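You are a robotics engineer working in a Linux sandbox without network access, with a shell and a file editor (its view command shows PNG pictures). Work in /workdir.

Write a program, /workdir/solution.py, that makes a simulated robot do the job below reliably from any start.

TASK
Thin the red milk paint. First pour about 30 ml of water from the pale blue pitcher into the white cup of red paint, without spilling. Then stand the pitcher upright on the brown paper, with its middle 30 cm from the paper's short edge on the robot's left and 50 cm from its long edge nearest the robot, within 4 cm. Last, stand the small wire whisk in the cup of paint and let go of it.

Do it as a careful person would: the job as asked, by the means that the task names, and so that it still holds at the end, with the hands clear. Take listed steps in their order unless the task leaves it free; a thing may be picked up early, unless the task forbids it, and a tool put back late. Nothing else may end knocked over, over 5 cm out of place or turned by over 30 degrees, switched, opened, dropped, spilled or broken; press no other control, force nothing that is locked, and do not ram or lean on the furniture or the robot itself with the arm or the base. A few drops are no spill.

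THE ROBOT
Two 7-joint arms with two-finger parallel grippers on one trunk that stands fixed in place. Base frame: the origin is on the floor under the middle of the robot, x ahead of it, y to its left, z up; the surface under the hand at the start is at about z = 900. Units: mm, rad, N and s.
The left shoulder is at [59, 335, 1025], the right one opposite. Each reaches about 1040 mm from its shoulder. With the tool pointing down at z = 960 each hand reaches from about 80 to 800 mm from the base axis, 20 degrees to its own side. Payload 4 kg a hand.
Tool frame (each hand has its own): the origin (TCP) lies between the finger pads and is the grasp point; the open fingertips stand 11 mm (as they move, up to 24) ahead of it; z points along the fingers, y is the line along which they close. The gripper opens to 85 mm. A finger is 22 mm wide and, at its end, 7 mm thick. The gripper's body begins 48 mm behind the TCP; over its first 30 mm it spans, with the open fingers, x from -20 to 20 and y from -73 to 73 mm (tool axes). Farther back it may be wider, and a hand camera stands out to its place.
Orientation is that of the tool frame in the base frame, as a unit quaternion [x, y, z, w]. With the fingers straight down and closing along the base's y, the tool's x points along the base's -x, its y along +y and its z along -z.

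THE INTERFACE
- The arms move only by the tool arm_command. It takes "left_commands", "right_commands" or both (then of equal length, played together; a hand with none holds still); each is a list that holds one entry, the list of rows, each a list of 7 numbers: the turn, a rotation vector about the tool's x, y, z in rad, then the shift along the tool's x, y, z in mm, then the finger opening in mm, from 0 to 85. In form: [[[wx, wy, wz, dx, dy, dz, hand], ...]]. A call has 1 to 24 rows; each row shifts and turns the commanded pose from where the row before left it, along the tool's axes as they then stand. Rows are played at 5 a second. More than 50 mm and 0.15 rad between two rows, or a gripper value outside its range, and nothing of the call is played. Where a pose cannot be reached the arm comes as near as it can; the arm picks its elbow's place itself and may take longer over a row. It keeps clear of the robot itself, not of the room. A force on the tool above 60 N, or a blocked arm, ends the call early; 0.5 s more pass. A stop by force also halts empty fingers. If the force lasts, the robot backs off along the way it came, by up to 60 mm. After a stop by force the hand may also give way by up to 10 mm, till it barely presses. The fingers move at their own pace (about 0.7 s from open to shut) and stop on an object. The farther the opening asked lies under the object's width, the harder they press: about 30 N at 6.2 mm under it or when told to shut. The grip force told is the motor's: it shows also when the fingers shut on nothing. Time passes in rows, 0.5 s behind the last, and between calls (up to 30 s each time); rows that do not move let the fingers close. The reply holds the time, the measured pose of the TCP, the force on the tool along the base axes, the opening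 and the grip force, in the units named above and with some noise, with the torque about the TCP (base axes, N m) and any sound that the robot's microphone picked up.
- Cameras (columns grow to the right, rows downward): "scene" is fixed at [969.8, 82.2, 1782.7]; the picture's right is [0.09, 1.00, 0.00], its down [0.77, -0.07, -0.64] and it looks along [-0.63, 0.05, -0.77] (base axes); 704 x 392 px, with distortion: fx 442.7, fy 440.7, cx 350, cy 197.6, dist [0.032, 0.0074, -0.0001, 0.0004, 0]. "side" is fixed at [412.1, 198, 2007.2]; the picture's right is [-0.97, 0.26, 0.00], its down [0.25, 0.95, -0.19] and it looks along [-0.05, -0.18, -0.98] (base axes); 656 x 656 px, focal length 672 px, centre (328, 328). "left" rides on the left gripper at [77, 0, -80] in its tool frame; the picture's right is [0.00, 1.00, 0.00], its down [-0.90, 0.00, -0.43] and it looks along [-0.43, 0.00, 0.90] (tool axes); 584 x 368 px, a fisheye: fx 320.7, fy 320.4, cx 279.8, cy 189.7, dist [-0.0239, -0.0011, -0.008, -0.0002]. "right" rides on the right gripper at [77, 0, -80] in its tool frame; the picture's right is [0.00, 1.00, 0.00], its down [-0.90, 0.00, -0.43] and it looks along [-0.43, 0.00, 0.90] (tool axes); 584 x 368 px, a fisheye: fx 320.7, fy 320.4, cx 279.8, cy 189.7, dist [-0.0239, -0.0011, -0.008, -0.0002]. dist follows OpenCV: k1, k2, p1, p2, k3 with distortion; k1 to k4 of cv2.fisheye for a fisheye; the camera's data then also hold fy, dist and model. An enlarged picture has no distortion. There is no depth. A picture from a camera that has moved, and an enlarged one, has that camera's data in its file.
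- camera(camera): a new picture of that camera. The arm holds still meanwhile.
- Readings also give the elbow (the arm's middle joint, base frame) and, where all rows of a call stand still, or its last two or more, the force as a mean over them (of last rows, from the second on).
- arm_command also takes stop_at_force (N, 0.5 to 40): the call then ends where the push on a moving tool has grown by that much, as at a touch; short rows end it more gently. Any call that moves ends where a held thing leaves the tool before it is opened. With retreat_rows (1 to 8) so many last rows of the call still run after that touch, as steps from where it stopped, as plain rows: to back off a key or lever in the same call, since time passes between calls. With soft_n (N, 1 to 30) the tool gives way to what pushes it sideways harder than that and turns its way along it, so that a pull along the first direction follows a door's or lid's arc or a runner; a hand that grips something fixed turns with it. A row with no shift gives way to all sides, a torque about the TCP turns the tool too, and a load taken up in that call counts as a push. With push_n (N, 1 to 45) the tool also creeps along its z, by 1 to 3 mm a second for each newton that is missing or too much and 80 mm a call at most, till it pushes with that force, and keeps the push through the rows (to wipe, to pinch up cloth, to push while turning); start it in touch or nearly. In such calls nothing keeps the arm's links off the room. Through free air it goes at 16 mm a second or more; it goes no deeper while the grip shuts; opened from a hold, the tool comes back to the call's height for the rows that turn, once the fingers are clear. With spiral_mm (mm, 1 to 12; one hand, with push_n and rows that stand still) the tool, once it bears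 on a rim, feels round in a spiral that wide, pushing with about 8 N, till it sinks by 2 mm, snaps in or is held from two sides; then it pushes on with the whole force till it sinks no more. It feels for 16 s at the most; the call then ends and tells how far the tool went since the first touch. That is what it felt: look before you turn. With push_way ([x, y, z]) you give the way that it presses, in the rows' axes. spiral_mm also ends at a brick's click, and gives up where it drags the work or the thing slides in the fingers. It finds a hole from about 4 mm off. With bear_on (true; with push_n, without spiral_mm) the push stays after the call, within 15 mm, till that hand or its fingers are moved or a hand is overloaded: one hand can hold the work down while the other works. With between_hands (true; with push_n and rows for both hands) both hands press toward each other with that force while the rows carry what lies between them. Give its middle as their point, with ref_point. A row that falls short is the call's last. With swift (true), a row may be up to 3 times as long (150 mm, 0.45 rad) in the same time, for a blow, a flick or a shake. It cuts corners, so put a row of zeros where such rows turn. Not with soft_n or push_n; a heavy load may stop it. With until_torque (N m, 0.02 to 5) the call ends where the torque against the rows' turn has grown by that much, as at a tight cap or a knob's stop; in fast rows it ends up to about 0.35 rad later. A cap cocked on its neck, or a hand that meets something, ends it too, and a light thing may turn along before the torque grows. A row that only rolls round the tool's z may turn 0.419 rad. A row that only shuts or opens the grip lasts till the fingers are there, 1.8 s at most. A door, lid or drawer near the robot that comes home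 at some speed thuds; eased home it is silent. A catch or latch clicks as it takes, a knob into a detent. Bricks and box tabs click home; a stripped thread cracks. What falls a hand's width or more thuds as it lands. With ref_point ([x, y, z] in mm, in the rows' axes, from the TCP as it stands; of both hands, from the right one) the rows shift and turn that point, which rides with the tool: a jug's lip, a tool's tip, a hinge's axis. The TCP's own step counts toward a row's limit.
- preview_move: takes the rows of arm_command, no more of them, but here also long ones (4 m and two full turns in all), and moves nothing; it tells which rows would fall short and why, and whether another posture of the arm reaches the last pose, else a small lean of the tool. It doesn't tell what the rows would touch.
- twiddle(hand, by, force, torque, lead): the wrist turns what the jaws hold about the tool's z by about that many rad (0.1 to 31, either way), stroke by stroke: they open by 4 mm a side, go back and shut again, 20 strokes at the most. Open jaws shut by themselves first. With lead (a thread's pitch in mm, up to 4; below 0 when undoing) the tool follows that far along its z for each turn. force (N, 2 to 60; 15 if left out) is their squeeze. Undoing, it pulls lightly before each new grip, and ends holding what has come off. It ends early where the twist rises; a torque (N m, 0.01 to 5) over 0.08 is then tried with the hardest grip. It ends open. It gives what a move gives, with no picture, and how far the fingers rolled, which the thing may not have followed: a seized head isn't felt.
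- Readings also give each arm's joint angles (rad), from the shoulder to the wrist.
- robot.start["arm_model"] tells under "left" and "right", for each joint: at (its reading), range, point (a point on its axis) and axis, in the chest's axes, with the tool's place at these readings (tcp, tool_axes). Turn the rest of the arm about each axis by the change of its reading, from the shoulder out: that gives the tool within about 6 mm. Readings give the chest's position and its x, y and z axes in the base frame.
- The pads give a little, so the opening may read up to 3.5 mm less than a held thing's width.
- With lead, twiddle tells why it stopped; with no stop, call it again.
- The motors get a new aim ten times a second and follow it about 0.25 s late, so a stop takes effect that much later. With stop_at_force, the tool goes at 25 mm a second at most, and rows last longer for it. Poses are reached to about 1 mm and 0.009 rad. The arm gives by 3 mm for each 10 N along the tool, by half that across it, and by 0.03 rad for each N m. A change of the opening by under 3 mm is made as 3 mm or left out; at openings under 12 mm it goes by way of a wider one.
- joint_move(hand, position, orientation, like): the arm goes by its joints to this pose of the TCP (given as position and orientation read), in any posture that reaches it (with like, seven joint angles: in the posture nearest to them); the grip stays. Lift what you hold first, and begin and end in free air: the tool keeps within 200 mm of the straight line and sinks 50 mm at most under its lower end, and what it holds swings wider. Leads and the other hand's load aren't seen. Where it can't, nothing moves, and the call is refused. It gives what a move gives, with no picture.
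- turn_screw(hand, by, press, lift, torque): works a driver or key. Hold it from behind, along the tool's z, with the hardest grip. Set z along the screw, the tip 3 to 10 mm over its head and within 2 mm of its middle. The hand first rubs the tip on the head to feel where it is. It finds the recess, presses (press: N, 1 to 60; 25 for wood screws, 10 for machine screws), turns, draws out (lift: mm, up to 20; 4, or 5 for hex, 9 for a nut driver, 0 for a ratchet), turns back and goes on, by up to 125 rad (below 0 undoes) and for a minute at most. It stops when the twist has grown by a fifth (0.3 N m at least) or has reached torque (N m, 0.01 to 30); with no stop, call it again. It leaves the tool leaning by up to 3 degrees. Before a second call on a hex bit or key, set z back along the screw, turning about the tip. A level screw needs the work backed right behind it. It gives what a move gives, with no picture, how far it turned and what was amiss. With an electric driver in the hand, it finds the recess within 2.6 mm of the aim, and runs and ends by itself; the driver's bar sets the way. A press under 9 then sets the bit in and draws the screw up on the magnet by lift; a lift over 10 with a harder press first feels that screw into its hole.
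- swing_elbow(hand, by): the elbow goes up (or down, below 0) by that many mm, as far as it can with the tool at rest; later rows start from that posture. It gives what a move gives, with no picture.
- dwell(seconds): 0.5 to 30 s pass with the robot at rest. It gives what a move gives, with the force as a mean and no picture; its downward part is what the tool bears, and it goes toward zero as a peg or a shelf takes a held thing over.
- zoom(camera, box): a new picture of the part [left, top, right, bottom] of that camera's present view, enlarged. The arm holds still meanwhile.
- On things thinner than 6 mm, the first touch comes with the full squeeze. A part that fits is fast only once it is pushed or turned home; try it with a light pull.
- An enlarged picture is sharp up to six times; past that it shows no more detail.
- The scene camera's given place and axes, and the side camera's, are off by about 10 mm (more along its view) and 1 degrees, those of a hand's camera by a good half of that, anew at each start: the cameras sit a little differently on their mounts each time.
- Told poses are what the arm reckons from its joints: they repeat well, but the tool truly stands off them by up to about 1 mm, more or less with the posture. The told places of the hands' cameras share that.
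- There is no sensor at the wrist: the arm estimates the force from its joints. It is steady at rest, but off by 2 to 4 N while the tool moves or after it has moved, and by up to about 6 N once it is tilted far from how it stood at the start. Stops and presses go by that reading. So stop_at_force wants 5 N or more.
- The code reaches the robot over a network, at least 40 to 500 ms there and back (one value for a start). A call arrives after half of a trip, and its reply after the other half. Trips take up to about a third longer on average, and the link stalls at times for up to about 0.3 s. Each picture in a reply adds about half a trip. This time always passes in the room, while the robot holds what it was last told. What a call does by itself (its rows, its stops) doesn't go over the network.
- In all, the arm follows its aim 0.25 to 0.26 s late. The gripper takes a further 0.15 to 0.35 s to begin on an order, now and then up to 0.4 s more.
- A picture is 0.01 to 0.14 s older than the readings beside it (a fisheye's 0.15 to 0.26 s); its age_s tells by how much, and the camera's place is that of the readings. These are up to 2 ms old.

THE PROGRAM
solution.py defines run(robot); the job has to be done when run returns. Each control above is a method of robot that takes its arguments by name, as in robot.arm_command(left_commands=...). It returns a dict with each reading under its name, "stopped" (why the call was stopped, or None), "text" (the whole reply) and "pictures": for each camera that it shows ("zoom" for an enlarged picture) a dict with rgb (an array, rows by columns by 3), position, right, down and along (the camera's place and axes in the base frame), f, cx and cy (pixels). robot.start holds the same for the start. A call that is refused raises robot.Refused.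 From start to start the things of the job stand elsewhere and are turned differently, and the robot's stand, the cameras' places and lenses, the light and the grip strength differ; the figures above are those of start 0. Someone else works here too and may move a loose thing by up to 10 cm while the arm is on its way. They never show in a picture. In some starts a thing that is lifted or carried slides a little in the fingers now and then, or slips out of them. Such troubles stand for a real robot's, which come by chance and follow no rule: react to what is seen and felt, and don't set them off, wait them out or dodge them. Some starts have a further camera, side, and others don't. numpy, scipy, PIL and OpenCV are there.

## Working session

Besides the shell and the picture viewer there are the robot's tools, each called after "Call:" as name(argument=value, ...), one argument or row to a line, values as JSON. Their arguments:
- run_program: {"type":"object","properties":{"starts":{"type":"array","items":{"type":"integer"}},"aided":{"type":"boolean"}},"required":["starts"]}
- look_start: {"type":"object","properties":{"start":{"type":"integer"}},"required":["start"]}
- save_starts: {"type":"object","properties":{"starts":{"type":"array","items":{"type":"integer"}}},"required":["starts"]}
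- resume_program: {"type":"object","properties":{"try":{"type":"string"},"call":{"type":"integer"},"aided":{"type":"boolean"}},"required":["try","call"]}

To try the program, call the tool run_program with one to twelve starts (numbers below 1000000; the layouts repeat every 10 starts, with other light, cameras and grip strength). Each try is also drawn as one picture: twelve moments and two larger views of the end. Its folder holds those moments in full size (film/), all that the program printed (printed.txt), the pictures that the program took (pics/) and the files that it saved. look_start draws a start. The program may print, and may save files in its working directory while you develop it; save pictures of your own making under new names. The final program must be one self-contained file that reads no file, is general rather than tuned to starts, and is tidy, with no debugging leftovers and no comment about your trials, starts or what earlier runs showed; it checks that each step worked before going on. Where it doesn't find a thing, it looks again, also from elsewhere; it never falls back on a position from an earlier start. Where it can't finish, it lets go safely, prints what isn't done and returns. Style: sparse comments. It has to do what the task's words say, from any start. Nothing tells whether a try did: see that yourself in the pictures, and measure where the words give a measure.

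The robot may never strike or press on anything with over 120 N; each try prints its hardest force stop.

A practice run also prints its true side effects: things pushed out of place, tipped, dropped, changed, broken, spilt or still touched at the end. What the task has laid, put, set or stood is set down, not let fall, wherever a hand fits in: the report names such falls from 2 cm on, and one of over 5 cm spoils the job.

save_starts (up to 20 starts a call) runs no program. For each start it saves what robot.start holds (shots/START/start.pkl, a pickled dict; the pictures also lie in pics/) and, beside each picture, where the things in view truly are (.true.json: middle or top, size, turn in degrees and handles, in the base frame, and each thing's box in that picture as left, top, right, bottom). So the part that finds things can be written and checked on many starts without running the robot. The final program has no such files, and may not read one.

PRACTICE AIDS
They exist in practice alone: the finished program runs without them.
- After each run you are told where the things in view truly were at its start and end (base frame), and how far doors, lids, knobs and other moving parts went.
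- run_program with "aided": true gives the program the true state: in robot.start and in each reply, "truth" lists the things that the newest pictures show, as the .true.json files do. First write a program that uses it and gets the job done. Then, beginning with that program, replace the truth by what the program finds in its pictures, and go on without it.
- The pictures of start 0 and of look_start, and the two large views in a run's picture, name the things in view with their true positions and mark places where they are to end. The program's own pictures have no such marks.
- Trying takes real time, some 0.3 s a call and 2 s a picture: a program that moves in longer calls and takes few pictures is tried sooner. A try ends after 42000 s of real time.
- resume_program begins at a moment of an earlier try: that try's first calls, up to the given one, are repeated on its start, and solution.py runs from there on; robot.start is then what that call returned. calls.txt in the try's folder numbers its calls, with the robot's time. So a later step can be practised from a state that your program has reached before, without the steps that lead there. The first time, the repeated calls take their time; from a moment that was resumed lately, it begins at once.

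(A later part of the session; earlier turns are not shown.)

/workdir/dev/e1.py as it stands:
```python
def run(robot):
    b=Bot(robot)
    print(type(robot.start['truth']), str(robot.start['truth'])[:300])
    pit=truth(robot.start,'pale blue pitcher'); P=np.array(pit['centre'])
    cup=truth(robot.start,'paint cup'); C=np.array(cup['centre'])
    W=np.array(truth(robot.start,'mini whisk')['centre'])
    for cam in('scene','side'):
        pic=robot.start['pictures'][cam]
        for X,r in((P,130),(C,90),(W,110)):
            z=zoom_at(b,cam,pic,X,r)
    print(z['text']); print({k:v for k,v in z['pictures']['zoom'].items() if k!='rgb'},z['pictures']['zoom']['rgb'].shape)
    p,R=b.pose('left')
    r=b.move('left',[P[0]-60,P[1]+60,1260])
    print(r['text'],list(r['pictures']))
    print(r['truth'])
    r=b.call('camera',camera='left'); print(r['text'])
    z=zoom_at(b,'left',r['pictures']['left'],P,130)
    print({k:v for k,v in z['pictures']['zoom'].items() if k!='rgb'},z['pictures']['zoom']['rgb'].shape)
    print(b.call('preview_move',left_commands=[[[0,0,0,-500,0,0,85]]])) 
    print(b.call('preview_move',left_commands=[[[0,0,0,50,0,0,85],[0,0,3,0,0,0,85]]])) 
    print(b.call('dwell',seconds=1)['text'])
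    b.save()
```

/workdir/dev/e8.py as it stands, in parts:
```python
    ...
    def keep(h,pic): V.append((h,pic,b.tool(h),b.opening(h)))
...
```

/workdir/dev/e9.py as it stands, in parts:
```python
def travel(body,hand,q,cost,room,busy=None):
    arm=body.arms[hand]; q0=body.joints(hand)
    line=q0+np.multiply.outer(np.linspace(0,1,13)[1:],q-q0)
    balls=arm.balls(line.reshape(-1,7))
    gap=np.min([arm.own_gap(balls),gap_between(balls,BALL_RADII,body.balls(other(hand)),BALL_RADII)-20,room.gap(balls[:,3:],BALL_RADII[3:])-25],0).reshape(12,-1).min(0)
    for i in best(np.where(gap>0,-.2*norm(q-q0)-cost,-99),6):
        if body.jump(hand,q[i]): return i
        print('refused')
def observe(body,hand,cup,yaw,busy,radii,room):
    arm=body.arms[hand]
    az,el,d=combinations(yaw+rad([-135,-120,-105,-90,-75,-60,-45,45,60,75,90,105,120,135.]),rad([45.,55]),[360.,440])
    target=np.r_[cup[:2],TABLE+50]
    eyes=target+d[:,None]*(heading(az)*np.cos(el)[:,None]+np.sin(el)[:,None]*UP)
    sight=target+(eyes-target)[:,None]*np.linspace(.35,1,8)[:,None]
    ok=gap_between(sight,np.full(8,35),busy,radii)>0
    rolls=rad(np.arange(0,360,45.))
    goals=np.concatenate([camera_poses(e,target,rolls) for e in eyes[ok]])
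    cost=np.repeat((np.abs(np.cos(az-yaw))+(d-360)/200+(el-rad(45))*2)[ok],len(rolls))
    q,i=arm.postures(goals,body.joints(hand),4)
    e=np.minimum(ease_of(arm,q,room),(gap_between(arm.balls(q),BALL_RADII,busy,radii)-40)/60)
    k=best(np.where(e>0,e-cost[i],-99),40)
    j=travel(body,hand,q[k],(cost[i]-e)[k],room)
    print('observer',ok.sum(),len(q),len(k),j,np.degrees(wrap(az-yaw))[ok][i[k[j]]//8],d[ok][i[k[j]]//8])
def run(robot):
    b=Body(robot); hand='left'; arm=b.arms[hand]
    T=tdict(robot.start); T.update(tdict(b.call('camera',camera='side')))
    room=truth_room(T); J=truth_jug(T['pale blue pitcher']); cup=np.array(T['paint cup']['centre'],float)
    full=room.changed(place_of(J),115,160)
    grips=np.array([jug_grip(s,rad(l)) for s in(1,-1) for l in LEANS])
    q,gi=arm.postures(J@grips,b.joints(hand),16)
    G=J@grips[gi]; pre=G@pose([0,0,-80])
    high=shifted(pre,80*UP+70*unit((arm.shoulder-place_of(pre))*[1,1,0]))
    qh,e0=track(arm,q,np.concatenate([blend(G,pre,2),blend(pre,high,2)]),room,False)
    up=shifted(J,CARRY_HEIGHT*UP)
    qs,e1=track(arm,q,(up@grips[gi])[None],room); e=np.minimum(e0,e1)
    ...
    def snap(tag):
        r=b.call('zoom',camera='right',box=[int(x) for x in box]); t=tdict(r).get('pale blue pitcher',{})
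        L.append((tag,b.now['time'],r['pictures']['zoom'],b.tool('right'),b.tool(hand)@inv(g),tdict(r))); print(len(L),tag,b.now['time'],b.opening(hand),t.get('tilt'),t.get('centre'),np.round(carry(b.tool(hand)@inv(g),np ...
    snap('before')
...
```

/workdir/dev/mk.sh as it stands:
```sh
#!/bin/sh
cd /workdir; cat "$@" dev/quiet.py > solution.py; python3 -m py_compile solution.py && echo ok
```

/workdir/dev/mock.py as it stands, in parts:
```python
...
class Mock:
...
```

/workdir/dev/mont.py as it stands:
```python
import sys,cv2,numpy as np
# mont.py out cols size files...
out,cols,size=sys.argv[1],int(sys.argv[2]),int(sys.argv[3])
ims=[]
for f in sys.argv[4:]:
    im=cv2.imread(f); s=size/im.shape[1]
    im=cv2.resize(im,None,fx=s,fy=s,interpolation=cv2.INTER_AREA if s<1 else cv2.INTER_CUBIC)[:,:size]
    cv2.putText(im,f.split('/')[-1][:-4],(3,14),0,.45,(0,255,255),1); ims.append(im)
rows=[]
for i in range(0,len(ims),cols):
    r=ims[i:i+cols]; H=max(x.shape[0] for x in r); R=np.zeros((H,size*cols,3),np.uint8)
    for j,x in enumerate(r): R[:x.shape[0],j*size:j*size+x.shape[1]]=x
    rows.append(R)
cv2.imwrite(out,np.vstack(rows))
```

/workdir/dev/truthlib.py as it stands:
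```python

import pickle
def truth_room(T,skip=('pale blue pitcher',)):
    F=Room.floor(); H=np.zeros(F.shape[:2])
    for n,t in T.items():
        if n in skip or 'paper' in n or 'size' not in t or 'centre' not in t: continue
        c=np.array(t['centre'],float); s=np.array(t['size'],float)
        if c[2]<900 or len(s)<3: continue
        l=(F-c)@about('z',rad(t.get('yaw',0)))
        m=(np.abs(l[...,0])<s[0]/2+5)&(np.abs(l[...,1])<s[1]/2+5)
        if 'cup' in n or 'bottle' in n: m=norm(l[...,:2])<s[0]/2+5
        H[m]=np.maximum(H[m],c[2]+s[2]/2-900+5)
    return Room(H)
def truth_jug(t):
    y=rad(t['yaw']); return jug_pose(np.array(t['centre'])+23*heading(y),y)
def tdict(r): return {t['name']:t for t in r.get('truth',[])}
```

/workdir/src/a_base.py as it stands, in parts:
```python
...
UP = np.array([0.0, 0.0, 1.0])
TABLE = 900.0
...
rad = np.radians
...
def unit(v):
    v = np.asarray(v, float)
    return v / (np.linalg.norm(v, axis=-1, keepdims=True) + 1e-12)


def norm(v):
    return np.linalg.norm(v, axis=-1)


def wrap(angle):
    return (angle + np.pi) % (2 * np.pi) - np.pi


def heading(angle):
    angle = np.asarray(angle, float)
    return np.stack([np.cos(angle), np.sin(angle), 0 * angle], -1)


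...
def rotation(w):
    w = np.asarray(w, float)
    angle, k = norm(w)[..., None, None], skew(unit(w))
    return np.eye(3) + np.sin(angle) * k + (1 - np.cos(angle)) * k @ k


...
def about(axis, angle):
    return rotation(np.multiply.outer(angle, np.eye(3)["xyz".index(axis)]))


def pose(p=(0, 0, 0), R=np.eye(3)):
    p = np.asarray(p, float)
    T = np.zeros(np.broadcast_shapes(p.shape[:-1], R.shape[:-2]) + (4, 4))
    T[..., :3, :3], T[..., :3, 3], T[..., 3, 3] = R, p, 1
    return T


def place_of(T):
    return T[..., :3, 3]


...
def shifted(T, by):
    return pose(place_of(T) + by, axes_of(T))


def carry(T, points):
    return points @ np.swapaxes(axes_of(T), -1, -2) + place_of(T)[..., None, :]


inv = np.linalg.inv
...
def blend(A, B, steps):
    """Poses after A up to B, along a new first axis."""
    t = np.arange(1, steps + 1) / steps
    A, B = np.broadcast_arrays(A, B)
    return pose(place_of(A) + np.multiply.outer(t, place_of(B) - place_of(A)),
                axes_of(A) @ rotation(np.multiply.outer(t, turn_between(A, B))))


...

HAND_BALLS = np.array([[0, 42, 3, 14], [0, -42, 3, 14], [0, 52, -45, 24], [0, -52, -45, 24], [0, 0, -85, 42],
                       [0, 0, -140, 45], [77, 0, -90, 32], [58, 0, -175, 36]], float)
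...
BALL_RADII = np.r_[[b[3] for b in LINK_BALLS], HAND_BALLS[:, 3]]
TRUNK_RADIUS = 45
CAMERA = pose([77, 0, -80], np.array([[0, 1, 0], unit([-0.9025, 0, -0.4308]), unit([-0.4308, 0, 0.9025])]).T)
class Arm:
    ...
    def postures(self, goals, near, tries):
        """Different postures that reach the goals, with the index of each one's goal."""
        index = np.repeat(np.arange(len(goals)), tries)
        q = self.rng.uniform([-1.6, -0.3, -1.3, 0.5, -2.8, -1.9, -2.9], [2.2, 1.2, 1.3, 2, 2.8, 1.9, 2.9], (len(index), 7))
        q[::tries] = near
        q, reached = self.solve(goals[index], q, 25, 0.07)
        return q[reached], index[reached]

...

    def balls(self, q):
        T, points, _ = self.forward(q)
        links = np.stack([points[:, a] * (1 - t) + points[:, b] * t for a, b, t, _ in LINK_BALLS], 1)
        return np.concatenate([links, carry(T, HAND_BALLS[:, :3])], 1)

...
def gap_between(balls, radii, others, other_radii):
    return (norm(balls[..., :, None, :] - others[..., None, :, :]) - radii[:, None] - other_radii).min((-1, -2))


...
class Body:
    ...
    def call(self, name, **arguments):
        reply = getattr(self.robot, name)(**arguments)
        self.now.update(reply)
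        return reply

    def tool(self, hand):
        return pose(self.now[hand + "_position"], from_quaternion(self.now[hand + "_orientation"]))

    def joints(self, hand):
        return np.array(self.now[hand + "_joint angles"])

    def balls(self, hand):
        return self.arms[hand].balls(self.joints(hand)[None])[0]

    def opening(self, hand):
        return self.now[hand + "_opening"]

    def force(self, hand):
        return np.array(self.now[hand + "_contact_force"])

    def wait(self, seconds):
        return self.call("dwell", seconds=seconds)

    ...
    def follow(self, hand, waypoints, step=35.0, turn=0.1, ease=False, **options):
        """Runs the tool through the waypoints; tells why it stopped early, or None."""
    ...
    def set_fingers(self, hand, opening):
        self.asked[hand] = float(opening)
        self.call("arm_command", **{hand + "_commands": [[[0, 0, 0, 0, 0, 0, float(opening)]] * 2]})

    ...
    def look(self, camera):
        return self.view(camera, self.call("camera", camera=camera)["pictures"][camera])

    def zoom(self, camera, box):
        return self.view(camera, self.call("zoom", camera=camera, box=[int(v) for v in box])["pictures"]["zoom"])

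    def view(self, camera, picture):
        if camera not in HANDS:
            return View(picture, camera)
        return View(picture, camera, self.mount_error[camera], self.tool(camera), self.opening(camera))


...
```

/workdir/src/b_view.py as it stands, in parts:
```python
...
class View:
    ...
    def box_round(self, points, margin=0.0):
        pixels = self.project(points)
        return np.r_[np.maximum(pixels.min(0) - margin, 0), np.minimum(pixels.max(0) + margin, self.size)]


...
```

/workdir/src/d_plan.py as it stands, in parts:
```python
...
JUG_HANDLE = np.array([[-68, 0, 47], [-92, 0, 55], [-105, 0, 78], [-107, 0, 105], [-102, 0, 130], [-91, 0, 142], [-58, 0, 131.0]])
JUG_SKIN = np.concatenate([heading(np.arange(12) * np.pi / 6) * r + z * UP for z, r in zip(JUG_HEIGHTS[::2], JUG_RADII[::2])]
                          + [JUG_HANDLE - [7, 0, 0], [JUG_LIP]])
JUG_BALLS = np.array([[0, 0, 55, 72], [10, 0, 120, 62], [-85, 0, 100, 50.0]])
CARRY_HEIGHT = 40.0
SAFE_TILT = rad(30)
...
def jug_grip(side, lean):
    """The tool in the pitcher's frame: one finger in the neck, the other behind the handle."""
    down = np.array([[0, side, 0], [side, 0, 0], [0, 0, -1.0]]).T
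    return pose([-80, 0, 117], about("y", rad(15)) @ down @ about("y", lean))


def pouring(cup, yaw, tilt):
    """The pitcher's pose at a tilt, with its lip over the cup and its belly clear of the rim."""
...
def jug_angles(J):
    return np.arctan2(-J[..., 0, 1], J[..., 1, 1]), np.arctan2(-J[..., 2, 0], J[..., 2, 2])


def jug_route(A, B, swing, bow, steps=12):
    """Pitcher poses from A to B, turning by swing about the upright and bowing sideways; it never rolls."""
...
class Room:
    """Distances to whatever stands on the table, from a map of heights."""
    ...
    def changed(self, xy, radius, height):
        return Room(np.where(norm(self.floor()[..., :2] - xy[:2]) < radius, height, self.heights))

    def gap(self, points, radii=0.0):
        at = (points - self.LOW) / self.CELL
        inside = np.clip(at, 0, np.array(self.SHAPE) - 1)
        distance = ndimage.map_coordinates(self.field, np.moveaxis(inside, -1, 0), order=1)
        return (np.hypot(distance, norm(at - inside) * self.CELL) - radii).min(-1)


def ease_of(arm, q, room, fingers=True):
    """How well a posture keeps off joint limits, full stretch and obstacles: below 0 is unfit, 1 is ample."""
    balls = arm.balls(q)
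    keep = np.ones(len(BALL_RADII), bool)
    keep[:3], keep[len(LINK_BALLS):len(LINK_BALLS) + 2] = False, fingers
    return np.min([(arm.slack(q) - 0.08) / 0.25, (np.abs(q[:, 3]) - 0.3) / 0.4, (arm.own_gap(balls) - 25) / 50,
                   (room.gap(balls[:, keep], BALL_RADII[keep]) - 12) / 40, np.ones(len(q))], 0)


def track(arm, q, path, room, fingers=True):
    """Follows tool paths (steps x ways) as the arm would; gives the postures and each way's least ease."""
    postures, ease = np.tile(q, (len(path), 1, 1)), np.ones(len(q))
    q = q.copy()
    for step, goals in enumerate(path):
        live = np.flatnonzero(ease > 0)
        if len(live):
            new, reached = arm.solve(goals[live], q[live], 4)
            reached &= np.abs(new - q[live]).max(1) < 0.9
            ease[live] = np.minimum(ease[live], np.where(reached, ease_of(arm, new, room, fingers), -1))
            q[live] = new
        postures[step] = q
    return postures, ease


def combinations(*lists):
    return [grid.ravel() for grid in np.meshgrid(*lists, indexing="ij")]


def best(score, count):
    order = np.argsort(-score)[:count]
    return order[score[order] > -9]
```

View /workdir/dev/m.png

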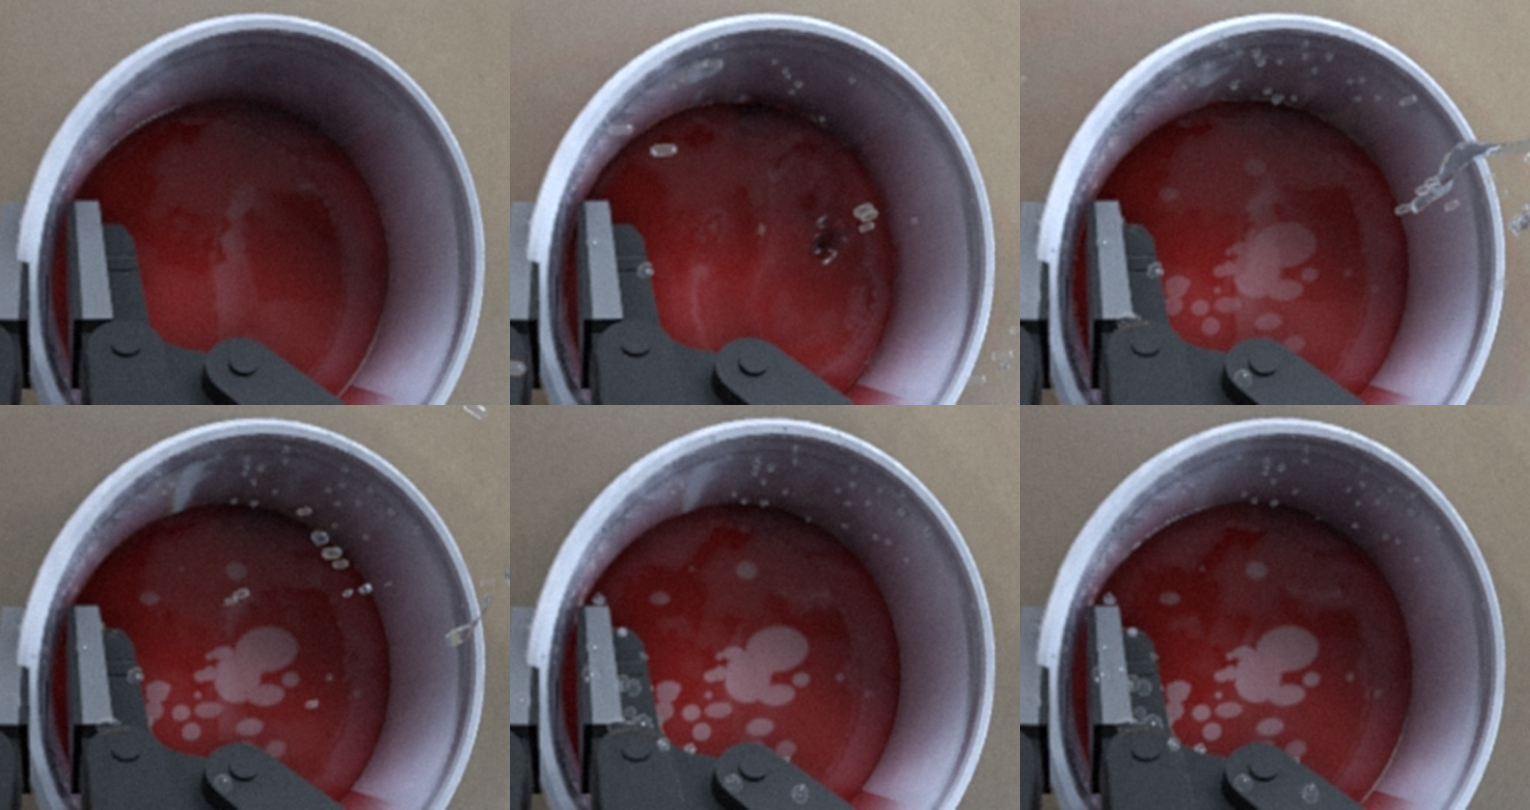

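```bash
cd /workdir && python3 - <<'EOF'
s=open('dev/e9.py').read()
open('dev/e9lib.py','w').write(s[:s.index('def observe')])
EOF
cat > dev/e13.py <<'EOF'

def reach_plan(b,hand,paths,room,cost=0):
    # paths: steps x ways, from the high pose to the work pose
    arm=b.arms[hand]; q,i=arm.postures(paths[-1],b.joints(hand),12)
    qs,e=track(arm,q,paths[::-1][1:,i],room,False)
    return qs[-1],i,e
def high_of(arm,T,back,up=80):
    pre=T@pose([0,0,-back]); return pre,shifted(pre,up*UP+50*unit((arm.shoulder-place_of(pre))*[1,1,0]))
def whisk_in_cup(cup,az,slope=rad(41)):
    R=about('z',az+np.pi)@about('y',slope+0*az)
    head=np.r_[cup[:2],TABLE+22]-24*heading(az)
    return pose(head-R@np.array([68.,0,0]),R)
def pick_whisk(b,T,room,cup,azs):
    hand='left'; arm=b.arms[hand]; w=T['mini whisk']; y=rad(w['yaw'])
    W=pose([*w['centre'][:2],TABLE+11],about('z',y)@about('y',-rad(4.5)))
    grips=np.array([pose([-55,0,9],about('y',-rad(WLEAN))@np.array([[s,0,0],[0,-s,0],[0,0,-1.]]).T) for s in(1,-1)])
    G=W@grips; pre,high=high_of(arm,G,130)
    q,i=arm.postures(G,b.joints(hand),12)
    qh,e0=track(arm,q,np.concatenate([blend(G,pre,3),blend(pre,high,2)])[:,i],Room(room.heights*(room.heights>40)),False)
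    k=best(np.where(e0>0,e0,-99),12); j,az=combinations(k,azs)
    over=shifted(whisk_in_cup(cup,az),110*UP)@grips[i[j]]; up=shifted(G,120*UP)[i[j]]
    path=np.concatenate([up[None],blend(up,over,10),blend(over,shifted(over,-110*UP),3)])
    _,e1=track(arm,q[j],path,room,False); e=np.minimum(e0[j],e1)
    k=best(np.where(e>0,e,-99),10); k=k[travel(b,hand,qh[-1][j[k]],-e[k],room)]; g=grips[i[j[k]]]
    print('whisk az',np.degrees(az[k]),e[k])
    b.set_fingers(hand,30); print(b.follow(hand,[pre[i[j[k]]]])); v=b.look(hand); b.zoom(hand,v.box_round(carry(W,np.array([[-90,0,0],[90,0,0.]])),30))
    print(b.follow(hand,[W@g@pose([0,0,-20])],step=20),b.follow(hand,[W@g],step=5),b.force(hand)); b.look(hand)
    b.set_fingers(hand,0); print('shut',b.opening(hand),b.force(hand)); b.look(hand)
    print(b.follow(hand,[up[k]],step=15),b.opening(hand),tdict(b.call('camera',camera=hand))['mini whisk'],np.round(place_of(b.tool(hand)@inv(g))))
    return g,az[k]
def hold_pose(cup,az,kind,pitch,depth=0):
    d=-heading(az); z=d*np.cos(pitch)-UP*np.sin(pitch); y=np.cross(d,UP); R=np.array([np.cross(y,z),y,z]).T
    if kind=='press':
        contact=np.r_[cup[:2],TABLE+75]-24*d
        return pose(contact+R@np.array([11,0,-2.]),R)
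    R=rotation(-d*rad(TAPER))@R
    return pose(np.r_[cup[:2],TABLE+72+depth]-53*y,R)
def cupstate(b,tag,cam='right',box=None):
    r=b.call('zoom',camera=cam,box=box) if box else b.call('camera',camera=cam); c=tdict(r).get('paint cup',{}); w=tdict(r).get('mini whisk',{}); p=tdict(r).get('pale blue pitcher',{})
    print(tag,b.now['time'],'cup',c.get('centre'),c.get('tilt'),c.get('yaw'),'F',b.force('right'),b.opening('right'),'jug',p.get('tilt'),'whisk',w.get('centre'),w.get('tilt'))
    LOG.append((tag,b.now['time'],r['pictures'],b.tool('right'),b.tool('left'),tdict(r))); return r
def hold(b,cup,az,kind,pitch,room,force):
    hand='right'; arm=b.arms[hand]; H=hold_pose(cup,az,kind,pitch)
    over=shifted(H,35*UP); high=shifted(H,170*UP+60*heading(az))
    q,i,e=reach_plan(b,hand,np.concatenate([high[None],blend(high,H,5)])[:,None],room.changed(cup,70,0))
    k=best(np.where(e>0,e,-99),10); travel(b,hand,q[k],-e[k],room)
    if kind!='press': b.set_fingers(hand,26)
    print(b.follow(hand,[over],step=25)); cupstate(b,'over')
    if kind=='press':
        b.follow(hand,[shifted(H,8*UP)],step=8); b.wait(.5); f0=b.force(hand)[2]
        for dz in np.arange(6,-14,-1.5):
            b.follow(hand,[shifted(H,dz*UP)],step=2); print('  ',dz,np.round(place_of(b.tool(hand))-place_of(H),1),b.force(hand))
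            if b.force(hand)[2]-f0>force: break
    else:
        print(b.follow(hand,[H],step=8)); b.set_fingers(hand,0); cupstate(b,'shut')
        if force: b.follow(hand,[shifted(H,-force*UP)],step=1)
    cupstate(b,'held'); return H
def unhold(b,H,kind,az):
    hand='right'
    if kind=='press':
        b.follow(hand,[shifted(H,6*UP)],step=1.)
    else:
        for o in RELEASE: b.set_fingers(hand,o); cupstate(b,'open %d'%o)
    cupstate(b,'let go'); b.wait(2); cupstate(b,'let go')
    b.follow(hand,[shifted(H,35*UP)],step=4); cupstate(b,'lifted')
    b.follow(hand,[shifted(H,60*UP+70*heading(az))],step=15); cupstate(b,'away')
LOG=[]; WLEAN=20; TAPER=6; RELEASE=[14,20]
EOF
cat > dev/e14.py <<'EOF'

def run(robot):
    b=Body(robot); T=tdict(robot.start); T.update(tdict(b.call('camera',camera='side')))
    room=truth_room(T,()); cup=np.array(T['paint cup']['centre'],float); az=rad(250)
    g,waz=pick_whisk(b,T,room,cup,rad([40.,60,80,100]))
    H=hold(b,cup,az,'press',rad(10),room,15); b.call('camera',camera='scene')
    over=shifted(whisk_in_cup(cup,waz),90*UP)@g
    print(b.follow('left',[over],step=25)); cupstate(b,'whisk over'); print(np.round(place_of(over@inv(g))))
    v=b.view('scene',robot.start['pictures']['scene']); b.zoom('scene',v.box_round(cup[None]+40*UP,70))
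    b.follow('left',[shifted(over,60*UP+100*heading(waz))],step=25)
    unhold(b,H,'press',az)
EOF
dev/mk.sh src/a_base.py src/b_view.py src/d_plan.py dev/truthlib.py dev/e9lib.py dev/e13.py dev/e14.py
```

```text
ok
```

Call:
run_program(
  starts=[4],
  aided=true,
)

```text
start 4: the program ran to its end; ended at 33 s after 33 calls; force stops 0; side effects: none; picture: runs/021_start4/film.png
truly, at the start (base frame, mm): pale blue pitcher middle [568.0, 288.0, 978.0], turned 160.0 degrees; paint cup middle [498.0, -144.0, 938.0], turned 154.0 degrees; papered table top top [540.0, -300.0, 900.0], turned -90.0 degrees; mini whisk middle [316.0, 1.0, 912.0], turned -6.0 degrees; white mixing cup middle [280.0, 595.0, 938.0], turned -90.0 degrees; bottle cap middle [326.0, 323.0, 1030.0], turned -28.0 degrees; kitchen scale tare button middle [238.0, 729.0, 919.0], slid to -0.0 (shut 0.0, open 2.0); powder spoon middle [475.0, 700.0, 909.0], turned -87.0 degrees; kitchen scale middle [320.0, 790.0, 909.0], turned -86.0 degrees; bonding agent bottle middle [326.0, 323.0, 967.0], turned -28.0 degrees; two-inch paint brush middle [405.0, 57.0, 907.0], turned 4.0 degrees; yellow mixing cup middle [580.0, 600.0, 938.0], turned -90.0 degrees; kraft paper sheet middle [534.0, -316.0, 900.0], its own corners [[172.0, 411.0, 900.0], [165.0, -1039.0, 900.0], [887.0, -1044.0, 900.0], [888.0, 435.0, 900.0]], 100% lying open; half-painted board middle [504.0, -425.0, 910.0], turned -21.0 degrees; used measuring scoop middle [356.0, 231.0, 918.0], turned -90.0 degrees; mixer switch middle [424.0, 922.0, 933.0], slid to 0.0 (shut 0.0, open 12.0)
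truly, at the end (base frame, mm): pale blue pitcher middle [568.0, 288.0, 978.0], turned 160.0 degrees; paint cup middle [501.0, -149.0, 938.0], turned 155.0 degrees; papered table top top [540.0, -300.0, 900.0], turned -90.0 degrees; mini whisk middle [317.0, 1.0, 912.0], turned -6.0 degrees; kraft paper sheet middle [534.0, -316.0, 900.0], its own corners [[172.0, 411.0, 900.0], [165.0, -1039.0, 900.0], [887.0, -1044.0, 900.0], [888.0, 435.0, 900.0]], 100% lying open; half-painted board middle [504.0, -425.0, 910.0], turned -21.0 degrees; white mixing cup middle [280.0, 595.0, 938.0], turned -90.0 degrees; bottle cap middle [326.0, 323.0, 1030.0], turned -28.0 degrees; kitchen scale tare button middle [238.0, 729.0, 919.0], slid to -0.0 (shut 0.0, open 2.0); two-inch paint brush middle [405.0, 57.0, 907.0], turned 4.0 degrees; powder spoon middle [475.0, 700.0, 909.0], turned -87.0 degrees; kitchen scale middle [320.0, 790.0, 909.0], turned -86.0 degrees; bonding agent bottle middle [326.0, 323.0, 967.0], turned -28.0 degrees; yellow mixing cup middle [580.0, 600.0, 938.0], turned -90.0 degrees; used measuring scoop middle [356.0, 231.0, 918.0], turned -90.0 degrees; mixer switch middle [424.0, 922.0, 933.0], slid to 0.0 (shut 0.0, open 12.0)
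truly, parts that move: kitchen scale tare button slides from 0 (shut) to 2 (open) mm: -0 at the start, -0 to -0 on the way, -0 at the end; mixer switch slides from 0 (shut) to 12 (open) mm: 0 at the start, 0 to 0 on the way, 0 at the end
```

```bash
cd /workdir; D=$(ls -d runs/* | tail -1); cat $D/out.txt | cut -c1-220; python3 dev/mont.py dev/m.png 3 500 $(ls $D/pics/*.png | tail -n +6 | head -12)
```

```text
whisk az [] []
None
None None [-0.1  0.1 -0.1]
shut 0.0 [-0.1  0.1 -0.2]
None 0.0 {'name': 'mini whisk', 'centre': [316.0, 1.0, 912.0], 'size': [173.0, 33.0, 32.0], 'yaw': -6.0, 'tilt': 4, 'foot_top_z': [889.0, 934.0]} []
None
over 11.9 cup [498.0, -144.0, 938.0] 0 154.0 F [ 0.8 -1.3 -1.3] 85.2 jug 0 whisk [316.0, 1.0, 912.0] 4
   6.0 [0.1 0.4 5.7] [-0.9  0.8 -1.6]
   4.5 [-0.7 -0.3  4.9] [-0.1  0.  -2.8]
   3.0 [0.8 0.4 2.9] [-0.3  0.3 -3. ]
   1.5 [-0.4 -0.3  1.5] [ 0.4  0.6 -2.3]
   0.0 [-0.1  1.   0.5] [0.6 0.5 0.3]
   -1.5 [-0.1  0.2  0.1] [-0.6  1.   2.8]
   -3.0 [-0.1  0.2 -0.4] [0.  0.3 8.3]
   -4.5 [ 0.3  0.6 -0.7] [ 1.6 -1.5 19.3]
held 22.5 cup [499.0, -144.0, 938.0] 0 155.0 F [ 1.6 -1.5 19.3] 85.2 jug 0 whisk [316.0, 1.0, 912.0] 4
None
whisk over 22.5 cup [499.0, -144.0, 938.0] 0 155.0 F [ 1.6 -1.5 19.3] 85.2 jug 0 whisk [316.0, 1.0, 912.0] 4
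[]
let go 25.4 cup [498.0, -146.0, 938.0] 0 155.0 F [1.4 2.7 6. ] 84.8 jug 0 whisk [316.0, 1.0, 912.0] 4
let go 28.2 cup [498.0, -146.0, 938.0] 0 155.0 F [1.6 2.5 5.7] 84.8 jug 0 whisk [316.0, 1.0, 912.0] 4
lifted 30.8 cup [501.0, -149.0, 938.0] 0 155.0 F [ 1.9 -0.3 -3.2] 85.2 jug 0 whisk [317.0, 1.0, 912.0] 4
away 32.7 cup [501.0, -149.0, 938.0] 0 155.0 F [ 0.8  1.2 -4.1] 85.2 jug 0 whisk [317.0, 1.0, 912.0] 4
```

View /workdir/dev/m.png

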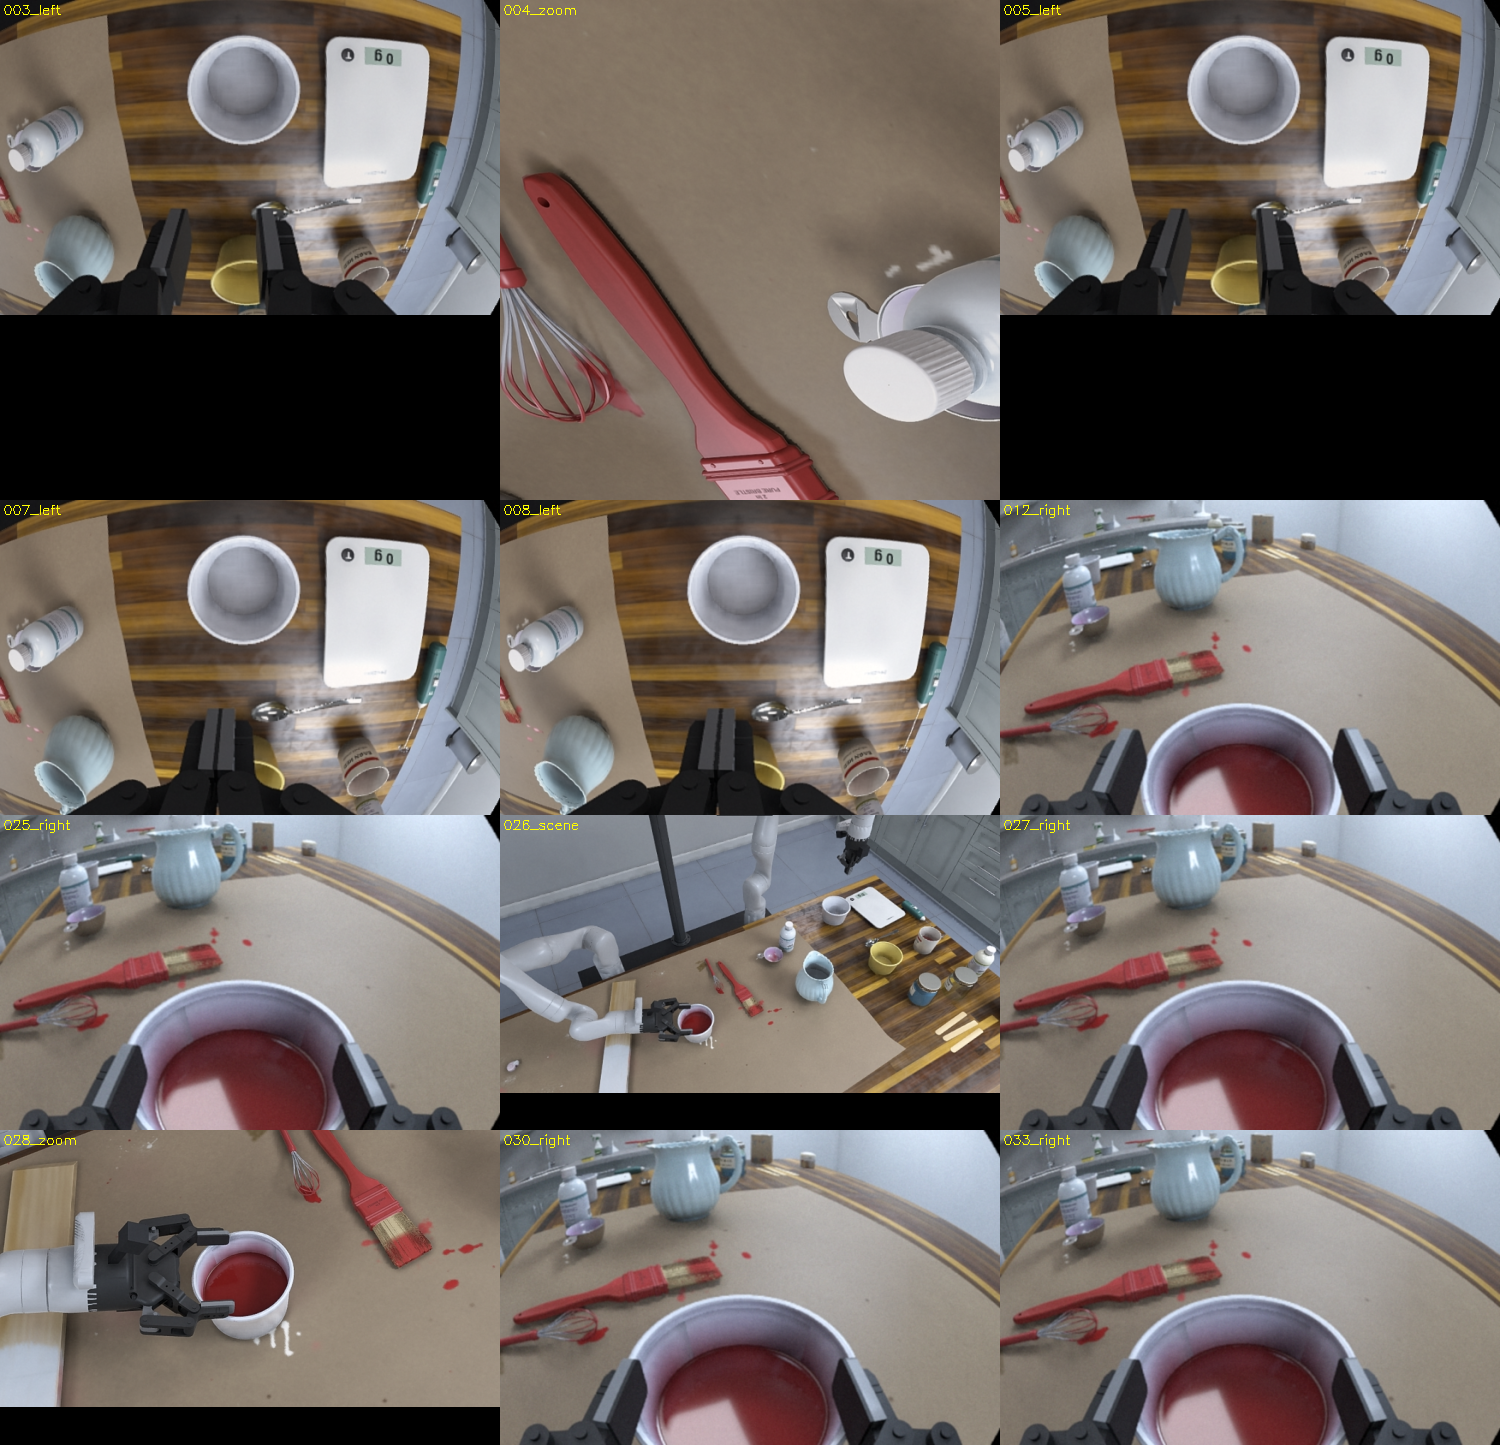

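```bash
cd /workdir && python3 - <<'EOF'
s=open('src/a_base.py').read()
a=s.index('HAND_BALLS = '); b=s.index('TRUNK_RADIUS')
s=s[:a]+'''HAND_BALLS = np.array([[0, 4, 4, 13], [0, -4, 4, 13], [0, 10, -22, 15], [0, -10, -22, 15], [0, 24, -62, 22], [0, -24, -62, 22],
                       [0, 0, -105, 42], [0, 0, -155, 46], [77, 0, -85, 26], [58, 22, -178, 28], [58, -22, -178, 28]], float)
HAND_SPREAD = np.outer([0.5, -0.5, 0.5, -0.5, 0.34, -0.34, 0, 0, 0, 0, 0], [0, 1, 0])
LINK_BALLS = [(1, 3, t, 50) for t in np.linspace(0, 1, 7)] + [(3, 5, t, 47) for t in np.linspace(0.2, 1, 5)] \\
    + [(5, 6, t, 46) for t in (0.35, 0.7)]
BALL_RADII = np.r_[[b[3] for b in LINK_BALLS], HAND_BALLS[:, 3]]
FINGERS = len(LINK_BALLS) + np.arange(4)
'''+s[b:]
s=s.replace("def balls(self, q):","def balls(self, q, opening=85.0):").replace("carry(T, HAND_BALLS[:, :3])], 1)","carry(T, HAND_BALLS[:, :3] + opening * HAND_SPREAD)], 1)")
s=s.replace("return self.arms[hand].balls(self.joints(hand)[None])[0]","return self.arms[hand].balls(self.joints(hand)[None], self.opening(hand))[0]")
s=s.replace("    return (norm(balls[..., :, None, :] - others[..., None, :, :]) - radii[:, None] - other_radii).min((-1, -2))",
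"""    squares = (balls ** 2).sum(-1)[..., None] + (others ** 2).sum(-1) - 2 * balls @ others.T
    return (np.sqrt(np.maximum(squares, 0)) - radii[:, None] - other_radii).min((-1, -2))""")
open('src/a_base.py','w').write(s)
s=open('src/d_plan.py').read()
a=s.index('JUG_SKIN'); b=s.index('CARRY_HEIGHT')
s=s[:a]+'''JUG_BALLS = np.array([[0, 0, 68, 66], [0, 0, 110, 50], [45, 0, 131, 15], [61, 0, 143, 7]]
                     + [[*(33 * heading(a) + 25 * UP), 26] for a in np.arange(8) * np.pi / 4]
                     + [[*(42 * heading(a) + 48 * UP), 26] for a in np.arange(8) * np.pi / 4]
                     + [[*(46 * heading(a) + 136 * UP), 10] for a in np.arange(10) * np.pi / 5]
                     + [[*p, 11] for p in JUG_HANDLE])
'''+s[b:]
s=s.replace("keep[:3], keep[len(LINK_BALLS):len(LINK_BALLS) + 2] = False, fingers","keep[:3], keep[FINGERS] = False, fingers")
s=s.replace("def ease_of(arm, q, room, fingers=True):","def ease_of(arm, q, room, fingers=True, opening=85.0):").replace("balls = arm.balls(q)\n","balls = arm.balls(q, opening)\n")
s=s.replace("def track(arm, q, path, room, fingers=True):","def track(arm, q, path, room, fingers=True, opening=85.0):").replace("ease_of(arm, new, room, fingers)","ease_of(arm, new, room, fingers, opening)")
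open('src/d_plan.py','w').write(s)
EOF
cat > dev/t6.py <<'EOF'
import sys,time
exec(''.join(open('/workdir/'+f).read() for f in('src/a_base.py','src/b_view.py','src/d_plan.py','dev/truthlib.py')))
sys.path.insert(0,'/workdir/dev'); from mock import Mock
MOST=rad(float(sys.argv[1]))
def holds(cup,kind):
    out=[];tag=[]
    for az in rad(np.arange(0,360,15.)):
        d=-heading(az)
        for pitch in rad({'press':[8.],'press20':[20.],'pinch':[30.,45,60]}[kind]):
            z=d*np.cos(pitch)-UP*np.sin(pitch); y=np.cross(d,UP); R=np.array([np.cross(y,z),y,z]).T
            if kind!='pinch': out.append(pose(np.r_[cup[:2],975]-24*d+R@np.array([11,0,-2.]),R)); tag.append((round(np.degrees(az)),))
            else:
                for s in(1,-1): out.append(pose(np.r_[cup[:2],972]-53*y*s,rotation(-d*rad(6*s))@R)); tag.append((round(np.degrees(az)),round(np.degrees(pitch)),s))
    return np.array(out),tag
for n in range(10):
    m=Mock(n); b=Body(m); T=m.T; room=truth_room(T); J=truth_jug(T['pale blue pitcher']); cup=np.array(T['paint cup']['centre'],float)
    arm=b.arms['left']; t0=time.time()
    grips=np.array([jug_grip(s,rad(l)) for s in(1,-1) for l in(0,-25,25)])
    q,gi=arm.postures(J@grips,b.joints('left'),10)
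    G=J@grips[gi]
    _,e0=track(arm,q,blend(G,G@pose([0,0,-80]),2),room,False)
    up=shifted(J,CARRY_HEIGHT*UP)
    qs,e1=track(arm,q,(up@grips[gi])[None],room); e=np.minimum(e0,e1)
    k=best(np.where(e>0,e,-99),60)
    i,sw,bow=combinations(k,rad(np.arange(-300,301,15.)),[0.,-100,100])
    yaw=jug_angles(J)[0]+sw
    route=jug_route(np.tile(up,(len(i),1,1)),pouring(cup,yaw,SAFE_TILT),sw,bow)
    path=np.concatenate([route,pouring(cup,yaw[None],np.linspace(SAFE_TILT,MOST,6)[1:,None])])
    ej=np.minimum((room.gap(carry(path,JUG_BALLS[:,:3]),JUG_BALLS[:,3]).min(0)-5)/15,1)
    ok=ej>0; i,sw,bow,yaw,path,ej=i[ok],sw[ok],bow[ok],yaw[ok],path[:,ok],ej[ok]
    qq,e2=track(arm,qs[-1][i],path@grips[gi[i]],room,opening=60)
    e2=np.min([e2,e[i],ej],0)
    k=best(np.where(e2>0,e2,-99),10000); _,u=np.unique(np.c_[gi[i[k]],np.round(wrap(yaw[k])*10)],axis=0,return_index=True); k=k[u]
    print(n,cup[:2],'headings',sorted(set(int(round(np.degrees(wrap(y)))) for y in yaw[k][e2[k]>.3])),len(k),'%.1fs'%(time.time()-t0))
    other_arm=b.arms['right']
    for kind in('press','press20','pinch'):
        H,tag=holds(cup,kind); o=10 if kind=='pinch' else 85
        qh,hi=other_arm.postures(H,b.joints('right'),10); eh=ease_of(other_arm,qh,room.changed(cup,75,0),False,o)
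        qh,hi,eh=qh[eh>0],hi[eh>0],eh[eh>0]; B=other_arm.balls(qh,o); res=[]
        for j in k:
            busy=arm.balls(qq[-6:,j],60).reshape(-1,3); jb=carry(path[-6:,j],JUG_BALLS[:,:3]).reshape(-1,3)
            g1=gap_between(B,BALL_RADII,busy,np.tile(BALL_RADII,6)); g2=gap_between(B,BALL_RADII,jb,np.tile(JUG_BALLS[:,3],6))
            s=np.min([eh,(g1-10)/30,(g2-0)/25,np.full(len(eh),e2[j])],0); h=s.argmax()
            res.append((round(float(s[h]),2),int(gi[i[j]]),round(np.degrees(wrap(yaw[j]))),tag[hi[h]],round(g1[h]),round(g2[h])))
        print('    ',kind,'az',min(tag[x][0] if tag[x][0]<150 else tag[x][0]-360 for x in hi),max(tag[x][0] if tag[x][0]<150 else tag[x][0]-360 for x in hi),sorted(res,reverse=True)[:2])
EOF
python3 dev/t6.py 85
```

```text
0 [ 358. -216.] headings [-6, 9, 24, 99, 114] 14 0.6s
     press az -105 120 [(0.75, 1, 24, (315,), 79, 23), (0.68, 5, 24, (315,), 30, 23)]
     press20 az -105 135 [(0.64, 1, 9, (300,), 55, 23), (0.56, 1, 24, (300,), 55, 14)]
     pinch az -210 135 [(0.75, 1, 24, (285, 30, -1), 37, 20), (0.64, 1, 9, (255, 30, -1), 30, 22)]
1 [502. -71.] headings [-121, 149] 9 0.4s
     press az -210 135 [(0.49, 3, -121, (300,), 35, 26), (0.13, 5, 14, (105,), 19, 11)]
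     press20 az -210 135 [(0.42, 3, -121, (315,), 22, 19), (0.13, 5, 14, (285,), 21, 9)]
     pinch az -210 135 [(0.2, 3, -121, (270, 30, -1), 27, 5), (0.13, 5, 14, (225, 30, -1), 25, 5)]
2 [ 521. -184.] headings [-180, -165, -150, -135, -120, 165] 10 0.4s
     press az -210 135 [(0.78, 2, -150, (285,), 35, 20), (0.78, 2, -165, (270,), 35, 20)]
     press20 az -210 135 [(0.46, 4, -135, (255,), 30, 35), (0.34, 2, 165, (255,), 22, 8)]
     pinch az -210 135 [(0.46, 4, -135, (225, 30, -1), 46, 34), (0.31, 2, -120, (255, 30, -1), 19, 20)]
3 [ 195. -198.] headings [74, 89, 104, 119, 134] 14 0.5s
     press az -195 90 [(0.32, 4, 134, (165,), 53, 35), (0.32, 4, 119, (165,), 65, 29)]
     press20 az -195 75 [(0.21, 4, 134, (165,), 31, 35), (0.21, 4, 119, (165,), 42, 29)]
     pinch az -210 135 [(0.28, 4, 104, (90, 30, -1), 21, 20), (0.06, 4, 134, (150, 30, -1), 54, 19)]
4 [ 498. -144.] headings [-170, -155, -140, -110, 115, 130, 145, 160, 175] 32 0.7s
     press az -210 120 [(0.66, 3, 175, (255,), 48, 17), (0.58, 3, -170, (255,), 38, 25)]
     press20 az -210 135 [(0.53, 4, 160, (240,), 55, 16), (0.49, 3, 175, (255,), 25, 16)]
     pinch az -210 135 [(0.93, 4, 160, (270, 30, 1), 45, 25), (0.84, 4, 145, (150, 30, -1), 54, 29)]
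5 [ 357. -229.] headings [15, 30, 135, 150] 9 0.3s
     press az -105 120 [(0.8, 1, 15, (315,), 74, 26), (0.56, 1, 30, (315,), 74, 14)]
     press20 az -105 135 [(0.77, 1, 15, (300,), 55, 19), (0.34, 1, 30, (300,), 55, 8)]
     pinch az -210 135 [(0.8, 1, 15, (270, 30, -1), 42, 25), (0.47, 1, 30, (255, 30, -1), 42, 12)]
6 [ 225. -186.] headings [] 1 0.2s
     press az -195 105 [(0.11, 5, -6, (285,), 30, 23)]
     press20 az -195 105 [(0.0, 5, -6, (285,), 10, 23)]
     pinch az -210 135 [(0.11, 5, -6, (330, 30, 1), 21, 12)]
7 [ 247. -120.] headings [85, 100, 115] 5 0.3s
     press az -75 0 [(-0.24, 2, 85, (345,), 22, -6), (-0.35, 2, 100, (345,), 10, -9)]
     press20 az -75 0 [(-0.37, 2, 85, (345,), -1, -5), (-0.37, 2, 70, (330,), -1, 0)]
     pinch az -210 135 [(0.4, 4, 115, (105, 45, -1), 25, 16), (-0.36, 2, 115, (315, 30, -1), 1, -9)]
8 [ 291. -153.] headings [110, 125, 140, 155] 13 0.4s
     press az -90 120 [(0.08, 4, 110, (120,), 26, 43), (0.01, 3, 80, (120,), 10, 32)]
     press20 az -90 120 [(0.06, 4, 110, (120,), 14, 42), (-0.31, 2, 110, (120,), 1, 42)]
     pinch az -210 135 [(0.27, 4, 155, (300, 30, 1), 54, 7), (0.16, 4, 140, (285, 30, 1), 54, 7)]
9 [ 524. -175.] headings [-166, -151, -136, -121, 164, 179] 10 0.6s
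     press az -210 135 [(0.76, 2, 179, (255,), 36, 19), (0.76, 2, 164, (240,), 36, 19)]
     press20 az -210 135 [(0.55, 4, -136, (255,), 31, 35), (0.3, 2, 179, (270,), 22, 8)]
     pinch az -210 135 [(0.55, 4, -136, (225, 30, -1), 47, 33), (0.32, 2, -121, (255, 30, -1), 19, 19)]
```

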